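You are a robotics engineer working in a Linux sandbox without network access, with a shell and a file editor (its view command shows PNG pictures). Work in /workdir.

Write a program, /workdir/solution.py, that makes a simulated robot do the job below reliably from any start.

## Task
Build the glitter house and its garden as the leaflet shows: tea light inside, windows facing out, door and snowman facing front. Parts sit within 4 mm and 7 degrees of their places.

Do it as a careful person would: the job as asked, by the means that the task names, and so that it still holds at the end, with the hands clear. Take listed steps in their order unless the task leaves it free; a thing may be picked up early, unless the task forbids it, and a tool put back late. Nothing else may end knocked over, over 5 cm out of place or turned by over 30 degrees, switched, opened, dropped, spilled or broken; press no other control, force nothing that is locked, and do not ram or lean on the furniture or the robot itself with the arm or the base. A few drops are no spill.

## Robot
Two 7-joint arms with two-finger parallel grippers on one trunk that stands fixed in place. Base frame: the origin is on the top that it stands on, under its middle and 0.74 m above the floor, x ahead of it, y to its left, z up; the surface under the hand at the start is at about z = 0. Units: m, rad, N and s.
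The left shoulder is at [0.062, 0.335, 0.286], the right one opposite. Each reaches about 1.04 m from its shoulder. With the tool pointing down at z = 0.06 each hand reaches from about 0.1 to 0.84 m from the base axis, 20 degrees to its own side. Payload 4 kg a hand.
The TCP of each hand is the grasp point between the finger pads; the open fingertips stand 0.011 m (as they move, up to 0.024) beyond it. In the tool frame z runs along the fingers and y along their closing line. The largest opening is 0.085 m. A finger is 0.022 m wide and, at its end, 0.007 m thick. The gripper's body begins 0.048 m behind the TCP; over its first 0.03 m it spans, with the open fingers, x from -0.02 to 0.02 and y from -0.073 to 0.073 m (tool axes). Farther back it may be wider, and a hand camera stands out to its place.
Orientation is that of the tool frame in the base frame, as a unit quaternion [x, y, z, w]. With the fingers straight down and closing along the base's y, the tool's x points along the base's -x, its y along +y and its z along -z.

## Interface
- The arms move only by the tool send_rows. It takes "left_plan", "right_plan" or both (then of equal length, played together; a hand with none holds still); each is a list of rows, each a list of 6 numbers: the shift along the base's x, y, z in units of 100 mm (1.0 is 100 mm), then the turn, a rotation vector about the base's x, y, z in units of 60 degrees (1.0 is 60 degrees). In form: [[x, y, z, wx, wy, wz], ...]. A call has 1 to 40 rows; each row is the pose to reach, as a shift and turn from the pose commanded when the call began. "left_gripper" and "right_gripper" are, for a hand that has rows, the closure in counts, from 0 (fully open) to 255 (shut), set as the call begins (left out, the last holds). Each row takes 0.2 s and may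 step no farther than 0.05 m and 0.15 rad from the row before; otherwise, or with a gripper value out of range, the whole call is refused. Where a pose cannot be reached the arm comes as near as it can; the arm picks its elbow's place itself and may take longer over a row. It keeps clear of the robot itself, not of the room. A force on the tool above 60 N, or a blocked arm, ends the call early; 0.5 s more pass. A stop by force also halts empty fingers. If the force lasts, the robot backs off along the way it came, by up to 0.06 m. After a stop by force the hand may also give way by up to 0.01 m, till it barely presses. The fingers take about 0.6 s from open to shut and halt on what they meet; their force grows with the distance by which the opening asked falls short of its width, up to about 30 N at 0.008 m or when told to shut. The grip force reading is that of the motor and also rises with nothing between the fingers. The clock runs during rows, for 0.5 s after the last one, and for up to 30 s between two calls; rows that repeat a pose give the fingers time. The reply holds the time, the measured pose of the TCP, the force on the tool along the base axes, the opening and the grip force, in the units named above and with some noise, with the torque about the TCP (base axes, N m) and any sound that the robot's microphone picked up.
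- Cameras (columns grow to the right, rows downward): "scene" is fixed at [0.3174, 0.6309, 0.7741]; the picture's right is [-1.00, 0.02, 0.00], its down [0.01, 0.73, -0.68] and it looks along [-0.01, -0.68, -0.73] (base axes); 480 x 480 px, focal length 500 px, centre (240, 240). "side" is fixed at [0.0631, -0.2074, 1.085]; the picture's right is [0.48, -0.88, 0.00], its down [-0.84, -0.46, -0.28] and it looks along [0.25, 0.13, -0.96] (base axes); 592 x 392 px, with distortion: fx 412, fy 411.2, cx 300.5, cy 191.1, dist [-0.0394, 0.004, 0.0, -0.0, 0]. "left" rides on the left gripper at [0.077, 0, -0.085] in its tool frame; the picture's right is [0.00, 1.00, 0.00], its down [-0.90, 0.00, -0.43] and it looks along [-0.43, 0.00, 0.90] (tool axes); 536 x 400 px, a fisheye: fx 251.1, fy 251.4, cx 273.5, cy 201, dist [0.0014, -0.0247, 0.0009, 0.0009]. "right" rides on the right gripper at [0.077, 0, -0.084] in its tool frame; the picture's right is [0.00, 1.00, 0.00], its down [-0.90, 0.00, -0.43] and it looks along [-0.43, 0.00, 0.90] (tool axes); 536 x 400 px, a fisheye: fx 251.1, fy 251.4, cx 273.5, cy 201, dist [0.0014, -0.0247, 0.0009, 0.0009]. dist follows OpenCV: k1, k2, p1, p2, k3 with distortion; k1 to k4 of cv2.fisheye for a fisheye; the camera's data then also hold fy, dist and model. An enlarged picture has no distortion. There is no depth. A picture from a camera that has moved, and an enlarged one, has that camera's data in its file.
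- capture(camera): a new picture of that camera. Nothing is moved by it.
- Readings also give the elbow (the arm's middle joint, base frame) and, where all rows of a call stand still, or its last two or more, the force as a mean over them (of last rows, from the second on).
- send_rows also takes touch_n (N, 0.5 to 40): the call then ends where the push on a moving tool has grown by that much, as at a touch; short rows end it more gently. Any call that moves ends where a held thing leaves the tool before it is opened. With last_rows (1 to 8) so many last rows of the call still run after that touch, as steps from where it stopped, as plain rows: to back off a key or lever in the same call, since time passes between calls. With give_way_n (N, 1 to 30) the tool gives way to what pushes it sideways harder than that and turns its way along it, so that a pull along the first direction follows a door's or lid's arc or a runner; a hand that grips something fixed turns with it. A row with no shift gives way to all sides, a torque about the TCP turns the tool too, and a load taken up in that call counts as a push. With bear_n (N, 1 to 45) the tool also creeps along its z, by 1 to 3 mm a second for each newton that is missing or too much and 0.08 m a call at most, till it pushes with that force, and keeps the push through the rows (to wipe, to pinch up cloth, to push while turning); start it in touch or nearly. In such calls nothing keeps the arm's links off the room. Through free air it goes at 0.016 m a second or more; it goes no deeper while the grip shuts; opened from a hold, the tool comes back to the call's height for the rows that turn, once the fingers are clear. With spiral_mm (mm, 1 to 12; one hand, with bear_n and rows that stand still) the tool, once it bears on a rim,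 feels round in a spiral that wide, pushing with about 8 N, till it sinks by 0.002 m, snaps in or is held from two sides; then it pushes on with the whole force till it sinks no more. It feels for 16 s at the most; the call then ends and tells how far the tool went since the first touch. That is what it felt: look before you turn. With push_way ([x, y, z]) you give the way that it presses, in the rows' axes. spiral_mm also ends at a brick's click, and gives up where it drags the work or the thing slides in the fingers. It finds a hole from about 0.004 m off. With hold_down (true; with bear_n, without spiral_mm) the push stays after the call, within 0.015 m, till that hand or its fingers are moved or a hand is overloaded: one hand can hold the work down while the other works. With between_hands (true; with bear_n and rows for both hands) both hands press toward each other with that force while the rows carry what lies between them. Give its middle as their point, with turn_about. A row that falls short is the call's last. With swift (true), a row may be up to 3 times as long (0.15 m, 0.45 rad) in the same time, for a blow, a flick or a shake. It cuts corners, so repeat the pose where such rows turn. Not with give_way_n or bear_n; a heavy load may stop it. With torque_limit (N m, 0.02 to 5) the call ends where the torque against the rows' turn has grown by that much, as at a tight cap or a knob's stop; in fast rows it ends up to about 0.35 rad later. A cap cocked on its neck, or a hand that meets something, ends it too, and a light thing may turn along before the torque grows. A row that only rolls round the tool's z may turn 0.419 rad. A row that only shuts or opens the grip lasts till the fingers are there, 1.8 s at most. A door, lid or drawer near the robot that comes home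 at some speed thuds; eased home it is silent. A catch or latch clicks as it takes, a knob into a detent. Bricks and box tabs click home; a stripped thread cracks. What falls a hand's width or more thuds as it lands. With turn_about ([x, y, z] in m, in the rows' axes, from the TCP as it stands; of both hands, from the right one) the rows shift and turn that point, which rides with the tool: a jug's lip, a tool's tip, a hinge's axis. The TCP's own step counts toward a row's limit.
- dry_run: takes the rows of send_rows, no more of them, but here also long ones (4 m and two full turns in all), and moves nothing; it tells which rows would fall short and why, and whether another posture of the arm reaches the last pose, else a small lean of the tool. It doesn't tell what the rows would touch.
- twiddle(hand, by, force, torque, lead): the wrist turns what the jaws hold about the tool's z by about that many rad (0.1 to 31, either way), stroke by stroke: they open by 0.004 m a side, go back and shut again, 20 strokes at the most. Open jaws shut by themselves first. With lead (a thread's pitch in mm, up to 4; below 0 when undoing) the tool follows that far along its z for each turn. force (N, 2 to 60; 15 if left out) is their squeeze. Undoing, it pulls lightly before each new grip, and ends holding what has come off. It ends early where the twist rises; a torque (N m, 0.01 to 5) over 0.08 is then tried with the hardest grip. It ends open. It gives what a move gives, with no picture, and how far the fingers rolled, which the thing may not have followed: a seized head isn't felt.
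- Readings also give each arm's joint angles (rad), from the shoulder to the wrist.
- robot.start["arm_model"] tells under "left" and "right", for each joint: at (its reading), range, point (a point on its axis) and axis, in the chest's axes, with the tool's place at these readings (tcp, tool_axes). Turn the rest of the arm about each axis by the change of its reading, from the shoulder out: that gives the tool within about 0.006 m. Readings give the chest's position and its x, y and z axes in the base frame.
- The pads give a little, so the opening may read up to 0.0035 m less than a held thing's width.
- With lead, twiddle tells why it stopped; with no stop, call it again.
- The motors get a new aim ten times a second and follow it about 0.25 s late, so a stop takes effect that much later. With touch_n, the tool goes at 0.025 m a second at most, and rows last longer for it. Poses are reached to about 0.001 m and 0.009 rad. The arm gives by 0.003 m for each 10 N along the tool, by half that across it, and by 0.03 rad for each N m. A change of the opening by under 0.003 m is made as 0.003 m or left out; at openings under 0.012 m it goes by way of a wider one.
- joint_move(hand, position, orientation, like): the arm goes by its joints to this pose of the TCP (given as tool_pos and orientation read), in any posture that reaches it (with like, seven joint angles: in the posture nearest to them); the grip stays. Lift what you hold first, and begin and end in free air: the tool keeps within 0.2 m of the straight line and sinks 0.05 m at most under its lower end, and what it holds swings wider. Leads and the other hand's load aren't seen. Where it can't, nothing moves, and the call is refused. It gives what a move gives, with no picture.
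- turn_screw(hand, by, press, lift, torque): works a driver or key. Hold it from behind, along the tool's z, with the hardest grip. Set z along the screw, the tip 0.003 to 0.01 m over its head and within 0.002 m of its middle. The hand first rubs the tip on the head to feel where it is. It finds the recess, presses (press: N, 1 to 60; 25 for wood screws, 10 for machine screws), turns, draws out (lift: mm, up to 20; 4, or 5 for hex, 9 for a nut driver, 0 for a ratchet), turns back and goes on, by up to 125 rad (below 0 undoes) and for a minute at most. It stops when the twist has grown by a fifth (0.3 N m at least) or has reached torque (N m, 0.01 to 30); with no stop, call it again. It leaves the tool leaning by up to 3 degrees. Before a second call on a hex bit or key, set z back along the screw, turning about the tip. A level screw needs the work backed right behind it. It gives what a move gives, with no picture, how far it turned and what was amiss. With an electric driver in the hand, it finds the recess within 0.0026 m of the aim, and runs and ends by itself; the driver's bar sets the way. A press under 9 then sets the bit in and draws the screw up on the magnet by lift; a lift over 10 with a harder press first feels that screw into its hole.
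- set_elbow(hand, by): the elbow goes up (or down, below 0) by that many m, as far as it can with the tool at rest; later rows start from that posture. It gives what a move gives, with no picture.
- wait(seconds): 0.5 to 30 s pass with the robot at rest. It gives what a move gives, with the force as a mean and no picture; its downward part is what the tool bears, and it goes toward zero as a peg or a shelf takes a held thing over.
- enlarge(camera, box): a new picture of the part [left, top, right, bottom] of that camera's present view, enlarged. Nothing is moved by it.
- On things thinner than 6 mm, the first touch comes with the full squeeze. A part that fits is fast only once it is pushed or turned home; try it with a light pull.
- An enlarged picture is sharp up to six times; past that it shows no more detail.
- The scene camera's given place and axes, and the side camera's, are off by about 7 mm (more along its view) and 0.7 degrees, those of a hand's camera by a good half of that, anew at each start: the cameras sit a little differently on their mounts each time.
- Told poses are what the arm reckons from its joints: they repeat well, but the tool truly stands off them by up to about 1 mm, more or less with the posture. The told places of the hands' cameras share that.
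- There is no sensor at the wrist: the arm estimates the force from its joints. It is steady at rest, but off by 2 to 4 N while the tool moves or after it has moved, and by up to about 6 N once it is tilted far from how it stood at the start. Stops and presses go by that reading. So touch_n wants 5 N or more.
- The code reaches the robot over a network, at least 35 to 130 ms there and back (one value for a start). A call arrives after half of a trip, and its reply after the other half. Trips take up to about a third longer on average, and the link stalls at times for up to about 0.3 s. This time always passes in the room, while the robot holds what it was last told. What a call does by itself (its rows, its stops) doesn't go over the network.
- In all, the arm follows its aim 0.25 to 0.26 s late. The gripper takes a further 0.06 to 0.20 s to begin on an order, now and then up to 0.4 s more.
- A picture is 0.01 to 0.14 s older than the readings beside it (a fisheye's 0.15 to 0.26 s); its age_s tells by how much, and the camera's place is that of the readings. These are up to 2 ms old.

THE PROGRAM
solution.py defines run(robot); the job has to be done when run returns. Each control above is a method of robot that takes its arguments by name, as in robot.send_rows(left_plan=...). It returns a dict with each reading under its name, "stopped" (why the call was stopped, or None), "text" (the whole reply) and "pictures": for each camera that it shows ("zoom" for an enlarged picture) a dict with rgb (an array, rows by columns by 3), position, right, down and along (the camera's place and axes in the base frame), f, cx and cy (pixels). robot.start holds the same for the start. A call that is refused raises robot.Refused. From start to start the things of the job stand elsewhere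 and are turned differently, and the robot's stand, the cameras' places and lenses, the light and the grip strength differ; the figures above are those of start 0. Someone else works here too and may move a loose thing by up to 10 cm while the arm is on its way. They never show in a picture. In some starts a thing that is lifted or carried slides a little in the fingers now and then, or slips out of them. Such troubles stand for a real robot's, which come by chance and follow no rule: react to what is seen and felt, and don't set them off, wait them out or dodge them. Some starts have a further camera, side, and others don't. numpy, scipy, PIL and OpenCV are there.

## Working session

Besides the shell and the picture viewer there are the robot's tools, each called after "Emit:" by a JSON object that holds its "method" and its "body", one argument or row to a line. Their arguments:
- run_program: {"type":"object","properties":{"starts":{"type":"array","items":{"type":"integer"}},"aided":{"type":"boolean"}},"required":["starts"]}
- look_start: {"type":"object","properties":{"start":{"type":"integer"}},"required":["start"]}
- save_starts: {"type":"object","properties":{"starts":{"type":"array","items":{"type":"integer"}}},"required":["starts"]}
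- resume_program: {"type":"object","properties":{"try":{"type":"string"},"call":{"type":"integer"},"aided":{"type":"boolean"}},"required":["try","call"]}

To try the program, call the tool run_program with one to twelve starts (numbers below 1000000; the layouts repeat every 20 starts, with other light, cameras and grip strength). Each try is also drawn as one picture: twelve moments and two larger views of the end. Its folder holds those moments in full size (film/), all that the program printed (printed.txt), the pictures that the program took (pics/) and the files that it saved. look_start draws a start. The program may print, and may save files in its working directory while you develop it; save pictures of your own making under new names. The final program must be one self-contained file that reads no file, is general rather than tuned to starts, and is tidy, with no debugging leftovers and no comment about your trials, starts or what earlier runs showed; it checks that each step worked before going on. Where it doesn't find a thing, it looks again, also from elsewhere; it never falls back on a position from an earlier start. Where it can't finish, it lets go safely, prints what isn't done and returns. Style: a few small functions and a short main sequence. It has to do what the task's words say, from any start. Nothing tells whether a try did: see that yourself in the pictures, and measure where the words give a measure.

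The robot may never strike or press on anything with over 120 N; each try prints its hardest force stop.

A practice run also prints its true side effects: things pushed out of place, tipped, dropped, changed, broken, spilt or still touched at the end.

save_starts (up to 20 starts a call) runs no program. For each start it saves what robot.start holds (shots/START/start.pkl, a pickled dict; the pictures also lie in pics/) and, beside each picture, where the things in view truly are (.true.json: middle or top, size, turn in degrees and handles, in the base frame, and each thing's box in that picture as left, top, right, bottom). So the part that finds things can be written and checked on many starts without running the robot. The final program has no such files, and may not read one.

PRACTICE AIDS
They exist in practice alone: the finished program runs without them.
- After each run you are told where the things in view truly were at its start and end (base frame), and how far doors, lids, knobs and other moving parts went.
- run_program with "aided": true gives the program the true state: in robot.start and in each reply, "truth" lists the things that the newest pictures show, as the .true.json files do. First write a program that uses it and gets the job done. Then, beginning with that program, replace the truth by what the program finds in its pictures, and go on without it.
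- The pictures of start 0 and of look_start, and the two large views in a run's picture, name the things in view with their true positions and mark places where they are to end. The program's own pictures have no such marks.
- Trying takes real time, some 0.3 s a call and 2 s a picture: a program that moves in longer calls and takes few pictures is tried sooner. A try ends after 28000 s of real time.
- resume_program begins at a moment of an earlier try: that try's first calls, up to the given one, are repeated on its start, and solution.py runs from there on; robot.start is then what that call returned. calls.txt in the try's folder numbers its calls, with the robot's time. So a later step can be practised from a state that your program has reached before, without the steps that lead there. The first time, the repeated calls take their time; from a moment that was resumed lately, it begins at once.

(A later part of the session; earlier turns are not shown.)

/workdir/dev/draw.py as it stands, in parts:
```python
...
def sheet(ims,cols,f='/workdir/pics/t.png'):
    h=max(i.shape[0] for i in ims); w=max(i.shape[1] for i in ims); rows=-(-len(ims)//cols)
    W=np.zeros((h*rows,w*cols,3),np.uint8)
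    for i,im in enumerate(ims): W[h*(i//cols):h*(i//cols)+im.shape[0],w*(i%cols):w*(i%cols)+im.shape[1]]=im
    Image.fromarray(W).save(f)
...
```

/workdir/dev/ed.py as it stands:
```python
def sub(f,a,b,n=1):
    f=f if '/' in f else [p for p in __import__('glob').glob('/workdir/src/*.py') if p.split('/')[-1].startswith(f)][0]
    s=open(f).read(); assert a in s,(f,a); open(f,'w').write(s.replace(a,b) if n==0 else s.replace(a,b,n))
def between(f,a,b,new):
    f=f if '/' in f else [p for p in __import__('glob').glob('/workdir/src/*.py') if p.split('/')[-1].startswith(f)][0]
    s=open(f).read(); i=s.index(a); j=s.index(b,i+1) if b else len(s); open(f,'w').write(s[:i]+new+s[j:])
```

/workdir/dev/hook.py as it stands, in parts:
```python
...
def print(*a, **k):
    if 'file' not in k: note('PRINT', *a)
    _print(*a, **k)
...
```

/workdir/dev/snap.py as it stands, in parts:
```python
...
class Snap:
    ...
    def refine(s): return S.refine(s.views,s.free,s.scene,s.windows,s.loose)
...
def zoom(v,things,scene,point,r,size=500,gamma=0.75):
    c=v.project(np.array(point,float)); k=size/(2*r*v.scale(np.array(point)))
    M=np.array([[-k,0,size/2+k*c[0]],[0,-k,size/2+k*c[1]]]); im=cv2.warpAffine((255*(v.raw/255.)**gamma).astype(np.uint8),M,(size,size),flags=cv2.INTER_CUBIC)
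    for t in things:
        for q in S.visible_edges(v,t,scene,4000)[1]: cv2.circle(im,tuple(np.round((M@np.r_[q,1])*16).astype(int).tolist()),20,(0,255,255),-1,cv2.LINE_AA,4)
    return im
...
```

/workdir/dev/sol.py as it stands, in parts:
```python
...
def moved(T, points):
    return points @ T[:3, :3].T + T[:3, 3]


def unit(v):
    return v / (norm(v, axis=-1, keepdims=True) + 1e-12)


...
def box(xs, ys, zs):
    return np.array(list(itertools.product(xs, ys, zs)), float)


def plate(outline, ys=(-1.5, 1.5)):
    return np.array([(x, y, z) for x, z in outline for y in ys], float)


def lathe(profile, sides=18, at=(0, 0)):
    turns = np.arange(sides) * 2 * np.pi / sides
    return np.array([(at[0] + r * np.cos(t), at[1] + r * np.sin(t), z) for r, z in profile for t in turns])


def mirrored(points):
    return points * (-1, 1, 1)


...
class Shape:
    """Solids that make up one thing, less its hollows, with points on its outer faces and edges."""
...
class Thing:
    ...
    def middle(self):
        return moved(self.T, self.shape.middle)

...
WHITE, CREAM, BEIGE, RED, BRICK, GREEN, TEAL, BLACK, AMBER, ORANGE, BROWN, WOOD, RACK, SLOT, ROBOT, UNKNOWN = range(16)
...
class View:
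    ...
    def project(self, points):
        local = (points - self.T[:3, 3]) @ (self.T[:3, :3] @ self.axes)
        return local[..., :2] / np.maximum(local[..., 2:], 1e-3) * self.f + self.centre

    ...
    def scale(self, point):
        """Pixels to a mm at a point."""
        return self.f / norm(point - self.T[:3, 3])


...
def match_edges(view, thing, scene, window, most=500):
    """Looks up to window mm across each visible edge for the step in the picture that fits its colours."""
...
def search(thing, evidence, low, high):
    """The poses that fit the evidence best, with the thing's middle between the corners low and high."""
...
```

View /workdir/pics/t.png

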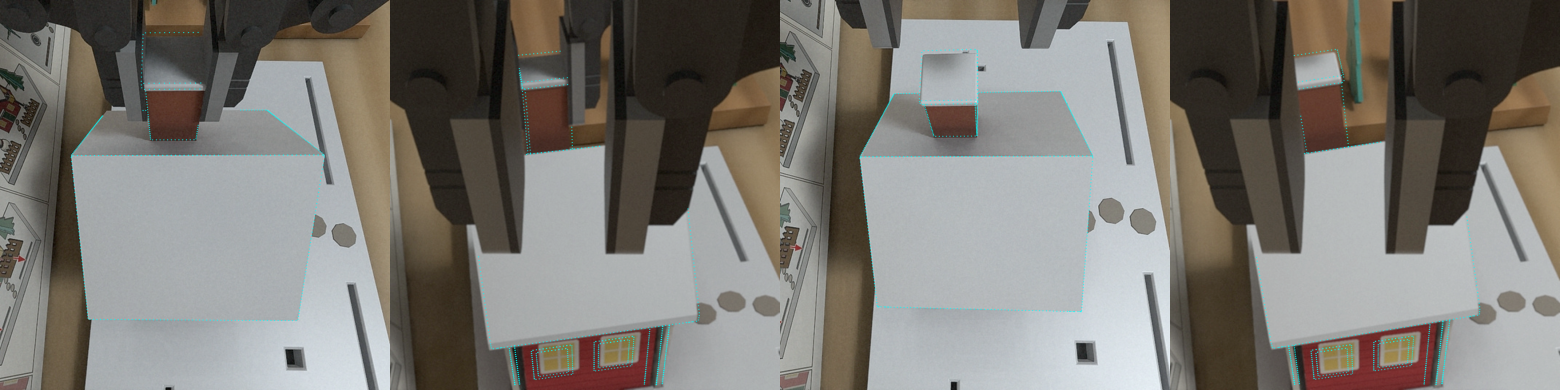

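```bash
cd /workdir/dev && python3 - <<'E'
from snap import *
ims=[]
c=[]
for run in ('012_start7','012_start1','012_start3','012_start8','012_start13','012_start15'):
    s=Snap(run,1); t=s.by['roof']; S.refine(s.views,[(t,t.freedom)],s.scene)
    for v in s.views:
        e=S.unit(S.moved(S.inv(t.T),v.T[:3,3])-(0,0,40)); c.append((abs(e[1]),run,v,t,s,np.sign(e[1])))
for q,run,v,t,s,sg in sorted(c,key=lambda a:-a[0])[:3]:
    print(run,round(q,2),sg)
    ims+=[zoom(v,[t]*i,s.scene,S.moved(t.T,np.array([0,sg*42,32.])),50,520,0.5) for i in (0,1)]
sheet(ims[::2]+ims[1::2],3)
E
```

```text
012_start7 0.79 -1.0
012_start15 0.57 1.0
012_start13 0.52 1.0
```

View /workdir/pics/t.png

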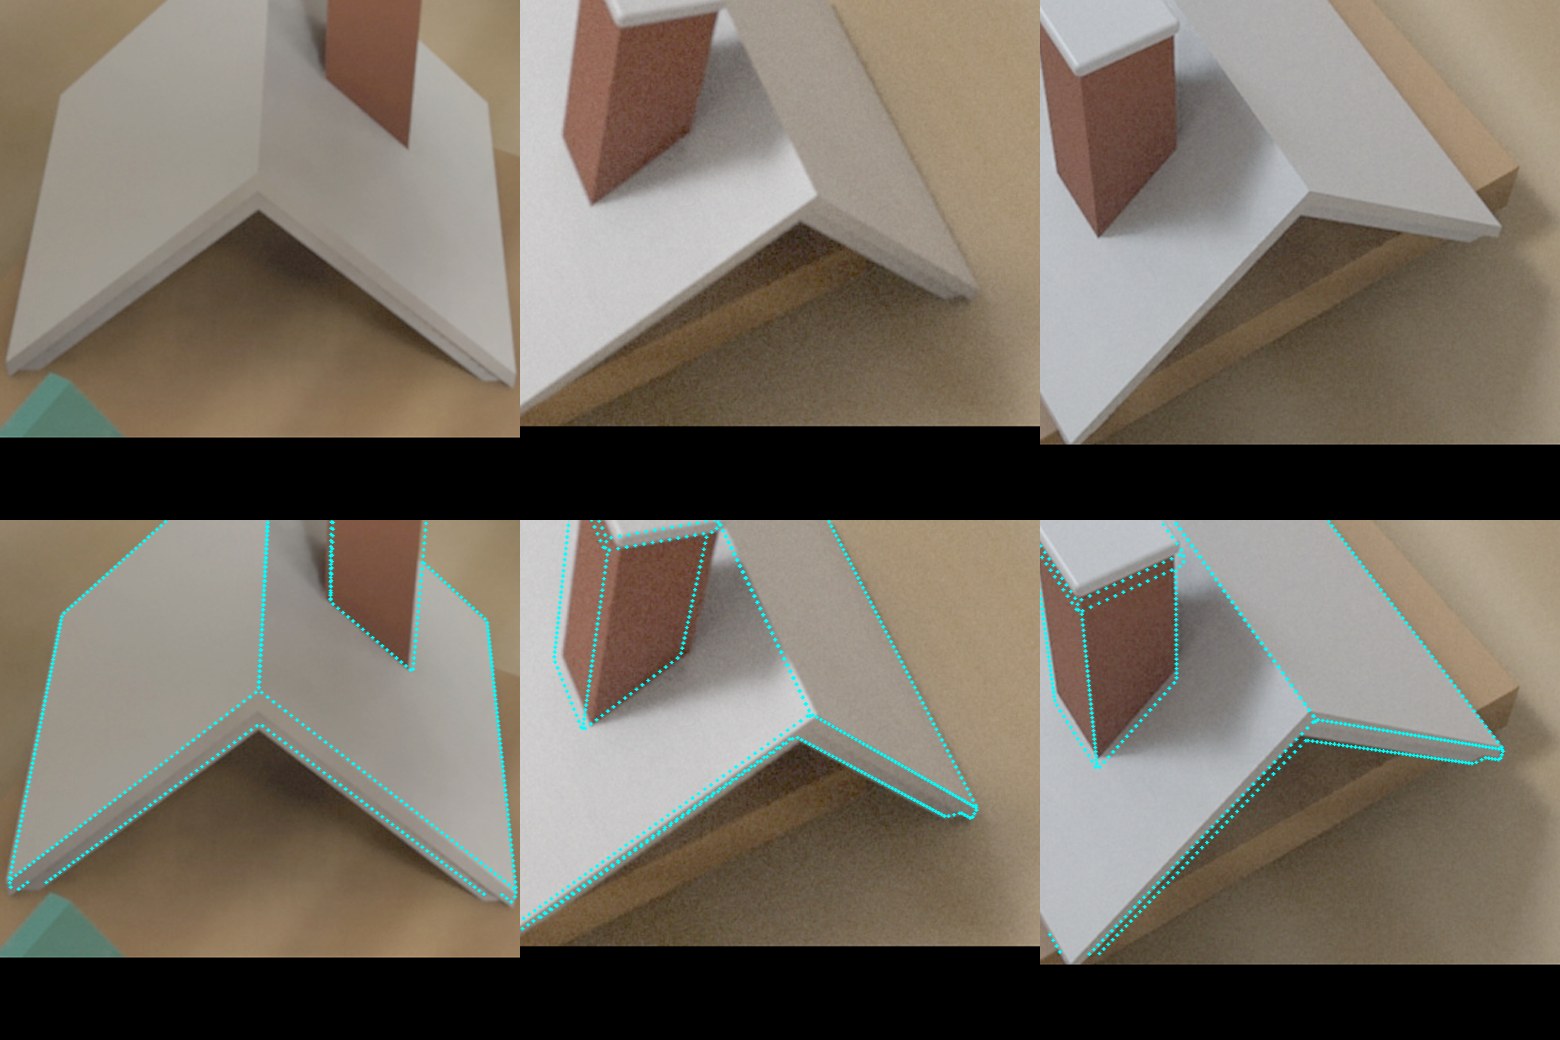

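```bash
cd /workdir/dev && cat > fitp.py <<'E'
# coordinate descent on the dimensions of a model, over saved views
from snap import *
from snap import snaps
import re,os
from multiprocessing import Pool
def cases(name,labels,pats,most):
    out=[]
    for f in sorted(sum((glob.glob(f'/workdir/runs/{p}*/log.txt') for p in pats),[])):
        run=f.split('/')[-2]; seen=set()
        for l in open(f):
            m=re.search(r'#(\d+) (\w+) (?:.*\| )?'+name+r' (\d\.\d\d) d\[.*?\] true(\[.*?\])',l)
            if m and m[2] in labels and float(m[3])>0.45 and S.norm(eval(m[4]))<5 and m[1] not in seen: seen.add(m[1]); out.append((run,int(m[1])))
    out=[out[i] for i in np.unique(np.linspace(0,len(out)-1,most).astype(int))]; L=[]
    for run,k in out:
        s=Snap(run,k); sh=s.refine(); t=s.by[name]
        for v in s.views: v.rgb=functools.lru_cache(4)(v.rgb)
        if sh[-1]>0.45: L.append((s,t,t.T))
    return L
def score(args):
    shape=MAKE(**args); tot=0
    for s,t,T in L:
        t.shape=shape; t.T=T; S.refine(s.views,[(t,t.freedom)],s.scene,(1.5,0.7))
        for v in s.views:
            p,m,n,q=S.match_edges(v,t,s.scene,0.8,900)
            if len(q): e=np.sum((v.project(S.moved(t.T,p))-m)*n,1)/v.scale(t.middle()); tot+=np.sum(np.minimum(q/0.25,1)*np.exp(-0.5*(e/0.3)**2))/(len(q)+8)/len(s.views)
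    return tot/len(L)
def fit(name,make,P,labels=('examine','check'),pats=('011','012'),most=12,steps=(1,0.5)):
    global L,MAKE
    MAKE=make; L=cases(name,labels,pats,most); best=score(P); print(len(L),'cases',round(best,3),flush=True)
    with Pool(2) as pool:
        for d in steps:
            for k in P:
                for _ in range(4):
                    Q=[{**P,k:round(P[k]+e,2)} for e in(-d,d)]; r=pool.map(score,Q)
                    if max(r)<=best+0.0005: break
                    best,P=max(r),Q[int(np.argmax(r))]
            print(round(best,3),P,flush=True)
E
cat > f_roof.py <<'E'
from fitp import *
from sol import plate,box,mirrored,Shape,WHITE,BRICK
def make(x0,x1,y0,y1,top,cap,lip,w,th,hl,ry,rd):
    slope=plate([(0,52),(w,52-w),(w,52-w+th),(0,52+th)],(-hl,hl))
    ribs=[plate([(0,52-rd),(52-rd,0),(w,0) if w>=52 else (w,52-w),(0,52)],ys) for ys in((-ry,3-ry),(ry-3,ry))]
    halves=[(WHITE,p) for half in [slope]+ribs for p in (half,mirrored(half))]
    return Shape(halves+[(BRICK,plate([(x0,52+th-x0),(x1,52+th-x1),(x1,top-cap),(x0,top-cap)],(y0,y1))),(WHITE,box((x0-lip,x1+lip),(y0-lip,y1+lip),(top-cap,top)))],3)
fit('roof',make,dict(top=81,y0=-1,y1=17,x0=13,x1=31,cap=3,lip=1,w=52,th=4.2,hl=44,ry=42,rd=5.5),steps=(1,0.5,0.3))
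E
time OMP_NUM_THREADS=1 python3 f_roof.py
```

```text
12 cases 0.607multiprocessing.pool.RemoteTraceback: 
"""
Traceback (most recent call last):
  File "/workdir/dev/fitp.py", line 20, in score
    shape=MAKE(**args); tot=0
  File "/workdir/dev/f_roof.py", line 7, in make
    return Shape(halves+[(BRICK,plate([(x0,52+th-x0),(x1,52+th-x1),(x1,top-cap),(x0,top-cap)],(y0,y1))),(WHITE,box((x0-lip,x1+lip),(y0-lip,y1+lip),(top-cap,top)))],3)
  File "/workdir/dev/sol.py", line 134, in __init__
    self.solids, self.hollows = ([Solid(colour, corners) for colour, corners in group] for group in (pieces, hollows))
    ^^^^^^^^^^^^^^^^^^^^^^^^^
  File "/workdir/dev/sol.py", line 134, in <genexpr>
    self.solids, self.hollows = ([Solid(colour, corners) for colour, corners in group] for group in (pieces, hollows))
                                  ~~~~~^^^^^^^^^^^^^^^^^
  File "/workdir/dev/sol.py", line 94, in __init__
    self.colour, self.corners, self.hull = colour, corners, ConvexHull(corners)
                                                            ~~~~~~~~~~^^^^^^^^^
  File "scipy/spatial/_qhull.pyx", line 2492, in scipy.spatial._qhull.ConvexHull.__init__
  File "scipy/spatial/_qhull.pyx", line 356, in scipy.spatial._qhull._Qhull.__init__
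scipy.spatial._qhull.QhullError: QH6154 Qhull precision error: Initial simplex is flat (facet 1 is coplanar with the interior point)

While executing:  | qhull i Qt
Options selected for Qhull 2020.2.r 2020/08/31:
  run-id 199003104  incidence  Qtriangulate  _pre-merge  _zero-centrum
  _max-width 20  Error-roundoff 1e-13  _one-merge 7.3e-13  _near-inside 3.7e-12
  Visible-distance 2.1e-13  U-max-coplanar 2.1e-13  Width-outside 4.2e-13
  _wide-facet 1.3e-12  _maxoutside 8.4e-13

precision problems (corrected unless 'Q0' or an error)
      2 degenerate hyperplanes recomputed with gaussian elimination
      2 nearly singular or axis-parallel hyperplanes
      2 zero divisors during back substitute
      3 zero divisors during gaussian elimination

The input to qhull appears to be less than 3 dimensional, or a
computation has overflowed.

Qhull could not construct a clearly convex simplex from points:
- p1(v4):    11    -2    80
- p2(v3):    11    18    80
- p4(v2):    31    -2    80
- p0(v1):    11    -2    80

The center point is coplanar with a facet, or a vertex is coplanar
with a neighboring facet.  The maximum round off error for
computing distances is 1e-13.  The center point, facets and distances
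to the center point are as follows:

center point       16        3       80

facet p2 p4 p0 distance=    0
facet p1 p4 p0 distance=   -5
facet p1 p2 p0 distance=   -5
facet p1 p2 p4 distance=    0

These points either have a maximum or minimum x-coordinate, or
they maximize the determinant for k coordinates.  Trial points
are first selected from points that maximize a coordinate.

The min and max coordinates for each dimension are:
  0:        11        31  difference=   20
  1:        -2        18  difference=   20
  2:        80        80  difference=    0

If the input should be full dimensional, you have several options that
may determine an initial simplex:
  - use 'QJ'  to joggle the input and make it full dimensional
  - use 'QbB' to scale the points to the unit cube
  - use 'QR0' to randomly rotate the input for different maximum points
  - use 'Qs'  to search all points for the initial simplex
  - use 'En'  to specify a maximum roundoff error less than 1e-13.
  - trace execution with 'T3' to see the determinant for each point.

If the input is lower dimensional:
  - use 'QJ' to joggle the input and make it full dimensional
  - use 'Qbk:0Bk:0' to delete coordinate k from the input.  You should
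    pick the coordinate with the least range.  The hull will have the
    correct topology.
  - determine the flat containing the points, rotate the points
    into a coordinate plane, and delete the other coordinates.
  - add one or more points to make the input full dimensional.

"""

The above exception was the direct cause of the following exception:

Traceback (most recent call last):
  File "/workdir/dev/f_roof.py", line 8, in <module>
    fit('roof',make,dict(top=81,y0=-1,y1=17,x0=13,x1=31,cap=3,lip=1,w=52,th=4.2,hl=44,ry=42,rd=5.5),steps=(1,0.5,0.3))
    ~~~^^^^^^^^^^^^^^^^^^^^^^^^^^^^^^^^^^^^^^^^^^^^^^^^^^^^^^^^^^^^^^^^^^^^^^^^^^^^^^^^^^^^^^^^^^^^^^^^^^^^^^^^^^^^^^^
  File "/workdir/dev/fitp.py", line 34, in fit
    Q=[{**P,k:round(P[k]+e,2)} for e in(-d,d)]; r=pool.map(score,Q)
                                                  ~~~~~~~~^^^^^^^^^
scipy.spatial._qhull.QhullError: QH6154 Qhull precision error: Initial simplex is flat (facet 1 is coplanar with the interior point)

While executing:  | qhull i Qt
Options selected for Qhull 2020.2.r 2020/08/31:
  run-id 199003104  incidence  Qtriangulate  _pre-merge  _zero-centrum
  _max-width 20  Error-roundoff 1e-13  _one-merge 7.3e-13  _near-inside 3.7e-12
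  Visible-distance 2.1e-13  U-max-coplanar 2.1e-13  Width-outside 4.2e-13
  _wide-facet 1.3e-12  _maxoutside 8.4e-13

precision problems (corrected unless 'Q0' or an error)
      2 degenerate hyperplanes recomputed with gaussian elimination
      2 nearly singular or axis-parallel hyperplanes
      2 zero divisors during back substitute
      3 zero divisors during gaussian elimination

The input to qhull appears to be less than 3 dimensional, or a
computation has overflowed.

Qhull could not construct a clearly convex simplex from points:
- p1(v4):    11    -2    80
- p2(v3):    11    18    80
- p4(v2):    31    -2    80
- p0(v1):    11    -2    80

The center point is coplanar with a facet, or a vertex is coplanar
with a neighboring facet.  The maximum round off error for
computing distances is 1e-13.  The center point, facets and distances
to the center point are as follows:

center point       16        3       80

facet p2 p4 p0 distance=    0
facet p1 p4 p0 distance=   -5
facet p1 p2 p0 distance=   -5
facet p1 p2 p4 distance=    0

These points either have a maximum or minimum x-coordinate, or
they maximize the determinant for k coordinates.  Trial points
are first selected from points that maximize a coordinate.

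The min and max coordinates for each dimension are:
  0:        11        31  difference=   20
  1:        -2        18  difference=   20
  2:        80        80  difference=    0

If the input should be full dimensional, you have several options that
may determine an initial simplex:
  - use 'QJ'  to joggle the input and make it full dimensional
  - use 'QbB' to scale the points to the unit cube
  - use 'QR0' to randomly rotate the input for different maximum points
  - use 'Qs'  to search all points for the initial simplex
  - use 'En'  to specify a maximum roundoff error less than 1e-13.
  - trace execution with 'T3' to see the determinant for each point.

If the input is lower dimensional:
  - use 'QJ' to joggle the input and make it full dimensional
  - use 'Qbk:0Bk:0' to delete coordinate k from the input.  You should
    pick the coordinate with the least range.  The hull will have the
    correct topology.
  - determine the flat containing the points, rotate the points
    into a coordinate plane, and delete the other coordinates.
  - add one or more points to make the input full dimensional.


real	0m8.473s
user	0m13.024s
sys	0m0.337s
```

```bash
cd /workdir/dev && sed -i 's/    shape=MAKE(\*\*args); tot=0/    try: shape=MAKE(**args); tot=0\n    except Exception: return 0/' fitp.py && cat > f_roof.py <<'E'
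from fitp import *
from sol import plate,box,mirrored,Shape,WHITE,BRICK
def make(o,x0,x1,y0,y1,cap,lip,th,ry,rd,top=81,w=52,hl=44):
    assert cap>=1.9 and th>=2
    h=o-th; slope=plate([(0,h),(min(w,h),max(h-w,0)),(w,max(h-w,0)),(w,o-w),(0,o)],(-hl,hl))
    ribs=[plate([(0,h-rd),(h-rd,0),(min(w,h),max(h-w,0)),(min(w,h),0),(0,h)],ys) for ys in((-ry,3-ry),(ry-3,ry))]
    halves=[(WHITE,p) for half in [slope]+ribs for p in (half,mirrored(half))]
    return Shape(halves+[(BRICK,plate([(x0,o-x0),(x1,o-x1),(x1,top-cap),(x0,top-cap)],(y0,y1))),(WHITE,box((x0-lip,x1+lip),(y0-lip,y1+lip),(top-cap,top)))],3)
fit('roof',make,dict(o=55.2,y0=-1,y1=17,x0=13,x1=31,cap=3,lip=1,th=4.2,ry=42,rd=5.5),steps=(1,0.5,0.5,0.3))
E
time OMP_NUM_THREADS=1 python3 f_roof.py 2>&1 | tail -6 | cut -c1-200
```

```text
12 cases 0.61
0.655 {'o': 55.2, 'y0': -1, 'y1': 17, 'x0': 12, 'x1': 29, 'cap': 4, 'lip': 1, 'th': 5.2, 'ry': 42, 'rd': 5.5}
0.671 {'o': 55.7, 'y0': -1, 'y1': 17, 'x0': 12, 'x1': 29, 'cap': 3.5, 'lip': 1, 'th': 5.2, 'ry': 42, 'rd': 6.0}
0.671 {'o': 55.7, 'y0': -1, 'y1': 17, 'x0': 12, 'x1': 29, 'cap': 3.5, 'lip': 1, 'th': 5.2, 'ry': 42, 'rd': 6.0}
0.677 {'o': 55.7, 'y0': -1, 'y1': 17, 'x0': 12, 'x1': 29.3, 'cap': 3.2, 'lip': 1, 'th': 4.9, 'ry': 42, 'rd': 6.0}
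real	0m28.894s
user	0m53.463s
sys	0m0.297s
```

```bash
cd /workdir/dev && cat > f_roof.py <<'E'
from fitp import *
from sol import plate,box,mirrored,Shape,WHITE,BRICK
def make(o,cx,cy,r,c,cap,th,ry,rd,top=81,w=52,hl=44,ch=0.3):
    assert cap>=1.9 and th>=2
    x0,x1,y0,y1=cx-r,cx+r,cy-r,cy+r
    h=o-th; slope=plate([(0,h),(min(w,h),max(h-w,0)),(w,max(h-w,0)),(w,o-w),(0,o)],(-hl,hl))
    ribs=[plate([(0,h-rd),(h-rd,0),(min(w,h),max(h-w,0)),(min(w,h),0),(0,h)],ys) for ys in((-ry,3-ry),(ry-3,ry))]
    halves=[(WHITE,p) for half in [slope]+ribs for p in (half,mirrored(half))]
    return Shape(halves+[(BRICK,plate([(x0,o-x0),(x1,o-x1),(x1,top-cap),(x0,top-cap)],(y0,y1))),(WHITE,box((cx-c,cx+c),(cy-c,cy+c),(top-cap,top)))],3)
if __name__=='__main__': fit('roof',make,dict(o=55.7,cx=20,cy=8,r=8,c=10,cap=3,top=81,th=4.5,ry=42,rd=6,w=52,hl=44),steps=(1,0.5,0.5,0.3))
E
OMP_NUM_THREADS=1 python3 f_roof.py 2>&1 | tail -6 | cut -c1-200
```

```text
12 cases 0.607
0.63 {'o': 56.7, 'cx': 21, 'cy': 9, 'r': 8, 'c': 10, 'cap': 2, 'top': 81, 'th': 4.5, 'ry': 42, 'rd': 7, 'w': 52, 'hl': 44}
0.63 {'o': 56.7, 'cx': 21, 'cy': 9, 'r': 8, 'c': 10, 'cap': 2, 'top': 81, 'th': 4.5, 'ry': 42, 'rd': 7, 'w': 52, 'hl': 44}
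0.63 {'o': 56.7, 'cx': 21, 'cy': 9, 'r': 8, 'c': 10, 'cap': 2, 'top': 81, 'th': 4.5, 'ry': 42, 'rd': 7, 'w': 52, 'hl': 44}
0.633 {'o': 56.7, 'cx': 21, 'cy': 9, 'r': 8, 'c': 10, 'cap': 2, 'top': 80.7, 'th': 4.5, 'ry': 42, 'rd': 6.7, 'w': 52, 'hl': 44}
```

```bash
cd /workdir/dev && cat > t6.py <<'E'
from f_roof import *
import fitp
P=eval('dict('+sys.argv[1]+')'); fitp.L=L=cases('roof',('examine','check'),('011','012'),12); fitp.MAKE=make; print(fitp.score(P))
ims=[]
for s,t,T in L[1::4][:3]:
    for v in s.views[:2]: ims.append(zoom(v,[t],s.scene,S.moved(t.T,np.array([21,8,58.])),32,400,0.6))
sheet(ims[:4],4)
E
OMP_NUM_THREADS=1 python3 t6.py "o=55.7,cx=20.6,cy=8,r=9,c=10,cap=3.2,th=4.9,ry=42,rd=6"
```

```text
0.6591789101235244
```

View /workdir/pics/t.png

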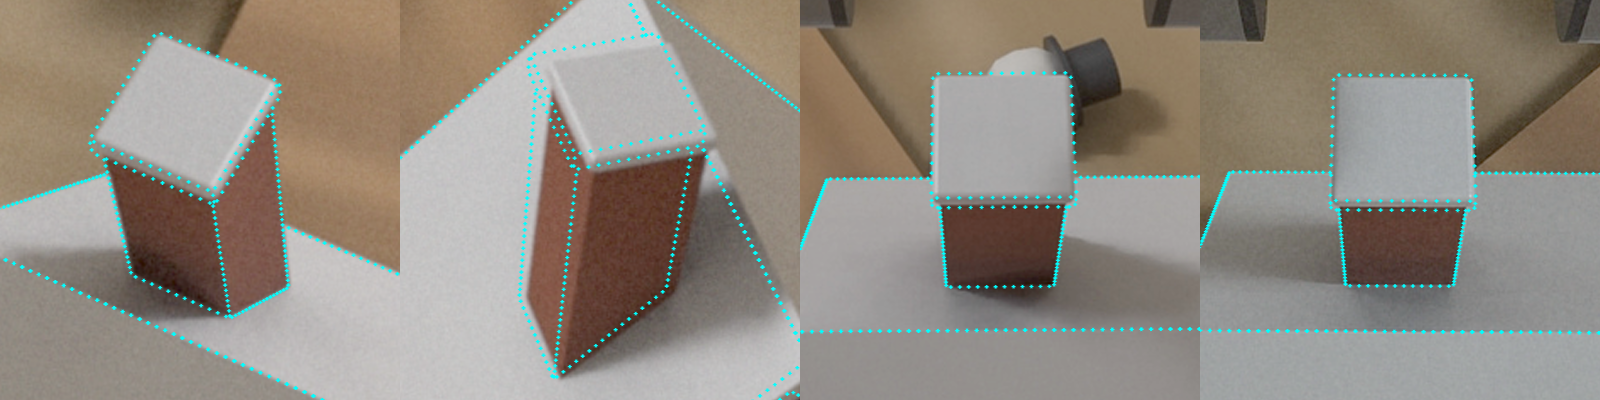

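```bash
cd /workdir/dev && python3 - <<'E'
from ed import *
sub('/workdir/dev/fitp.py',"s=Snap(run,k); sh=s.refine(); t=s.by[name]","s=Snap(run,k); s.loose=[(s.views[1:],(2,2,2,.3,.3,.3))]*(len(s.views)>1); sh=s.refine(); t=s.by[name]; s.cams=[v.T for v in s.views]")
sub('/workdir/dev/fitp.py',"t.T=T; S.refine(s.views,[(t,t.freedom)],s.scene,(1.5,0.7))","t.T=T\n        for v,c in zip(s.views,s.cams): v.T=c\n        S.refine(s.views,[(t,t.freedom)],s.scene,(1.5,0.7),s.loose)")
E
sed -i 's/dict(o=55.7,cx=20,cy=8,r=8,c=10,cap=3,top=81,th=4.5,ry=42,rd=6,w=52,hl=44),steps=(1,0.5,0.5,0.3))/dict(o=55.7,cx=20.6,cy=8,r=9,c=10,cap=3,top=81,th=4.5,ry=42,rd=6,w=52,hl=44),steps=(1,0.5,0.5,0.3))/' f_roof.py; OMP_NUM_THREADS=1 python3 f_roof.py 2>&1 | tail -5 | cut -c1-200
cat > f_head.py <<'E'
from fitp import *
from sol import *
def head(r0,r1,z1,r2,z2,r3,z3,r4,b0,b1,br,cr,top):
    return Shape([(CREAM,lathe([(r0,0),(r1,z1),(r2,z2),(r3,z3),(r4,b0)])),(BLACK,lathe([(br,b0),(br,b1)])),(BLACK,lathe([(cr,b1),(cr,top)]))],1.4)
def body(p,z0,r0,r1,z1,r2,z2,r3,z3,r4,z4,s0,s1,z5,q,top):
    return Shape([(WOOD,lathe([(p-1,0),(p,1),(p,z0)],12)),(WOOD,lathe([(q,z5),(q,top-2),(q-.9,top)],12)),(CREAM,lathe([(r0,z0),(r1,z1),(r2,z2),(r3,z3),(r4,z4)])),(RED,lathe([(s0,z4),(s1,z5)]))],1.6)
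fit('snowman head',head,dict(br=12,cr=7.5,b0=17.2,b1=19,top=30,r0=6.5,r1=10,z1=4,r2=11,z2=9,r3=10.3,z3=13.5,r4=8.3),steps=(.6,.3),labels=('examine','check','measure'))
fit('snowman body',body,dict(p=4,z0=11.5,r0=9.8,r1=13.8,z1=17.5,r2=15,z2=24,r3=13.8,z3=30.5,r4=9.5,z4=37,s0=10.8,s1=10,z5=40,q=2.5,top=49),steps=(1,.5,.3),labels=('examine','check','measure'))
E
OMP_NUM_THREADS=1 python3 f_head.py 2>&1 | tail -7 | cut -c1-250
```

```text
12 cases 0.763
0.766 {'o': 55.7, 'cx': 20.6, 'cy': 8, 'r': 9, 'c': 10, 'cap': 3, 'top': 80, 'th': 4.5, 'ry': 42, 'rd': 6, 'w': 52, 'hl': 44}
0.802 {'o': 55.7, 'cx': 21.1, 'cy': 8, 'r': 9, 'c': 9.5, 'cap': 3, 'top': 80.5, 'th': 4.5, 'ry': 42, 'rd': 6, 'w': 52, 'hl': 44}
0.802 {'o': 55.7, 'cx': 21.1, 'cy': 8, 'r': 9, 'c': 9.5, 'cap': 3, 'top': 80.5, 'th': 4.5, 'ry': 42, 'rd': 6, 'w': 52, 'hl': 44}
0.813 {'o': 56.0, 'cx': 21.1, 'cy': 8, 'r': 9, 'c': 9.8, 'cap': 2.4, 'top': 80.5, 'th': 4.5, 'ry': 42, 'rd': 6, 'w': 52, 'hl': 44}
11 cases 0.692
0.695 {'br': 12, 'cr': 7.5, 'b0': 17.2, 'b1': 18.4, 'top': 30, 'r0': 6.5, 'r1': 10, 'z1': 3.4, 'r2': 11, 'z2': 9, 'r3': 10.3, 'z3': 13.5, 'r4': 7.7}
0.715 {'br': 12, 'cr': 7.5, 'b0': 16.9, 'b1': 18.4, 'top': 29.7, 'r0': 7.1, 'r1': 10, 'z1': 3.4, 'r2': 11, 'z2': 8.7, 'r3': 10.3, 'z3': 13.2, 'r4': 7.4}
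12 cases 0.575
0.689 {'p': 4, 'z0': 12.5, 'r0': 9.8, 'r1': 13.8, 'z1': 17.5, 'r2': 15, 'z2': 24, 'r3': 13.8, 'z3': 31.5, 'r4': 9.5, 'z4': 38, 's0': 10.8, 's1': 10, 'z5': 40, 'q': 2.5, 'top': 49}
0.768 {'p': 4, 'z0': 12.5, 'r0': 9.8, 'r1': 13.8, 'z1': 17.5, 'r2': 15, 'z2': 25.5, 'r3': 13.8, 'z3': 31.5, 'r4': 9.5, 'z4': 38, 's0': 10.3, 's1': 9.5, 'z5': 40, 'q': 2.5, 'top': 49}
0.785 {'p': 4, 'z0': 12.5, 'r0': 9.5, 'r1': 13.8, 'z1': 17.5, 'r2': 15, 'z2': 25.5, 'r3': 13.8, 'z3': 31.5, 'r4': 9.2, 'z4': 37.7, 's0': 10.3, 's1': 9.5, 'z5': 40, 'q': 2.5, 'top': 49}
```

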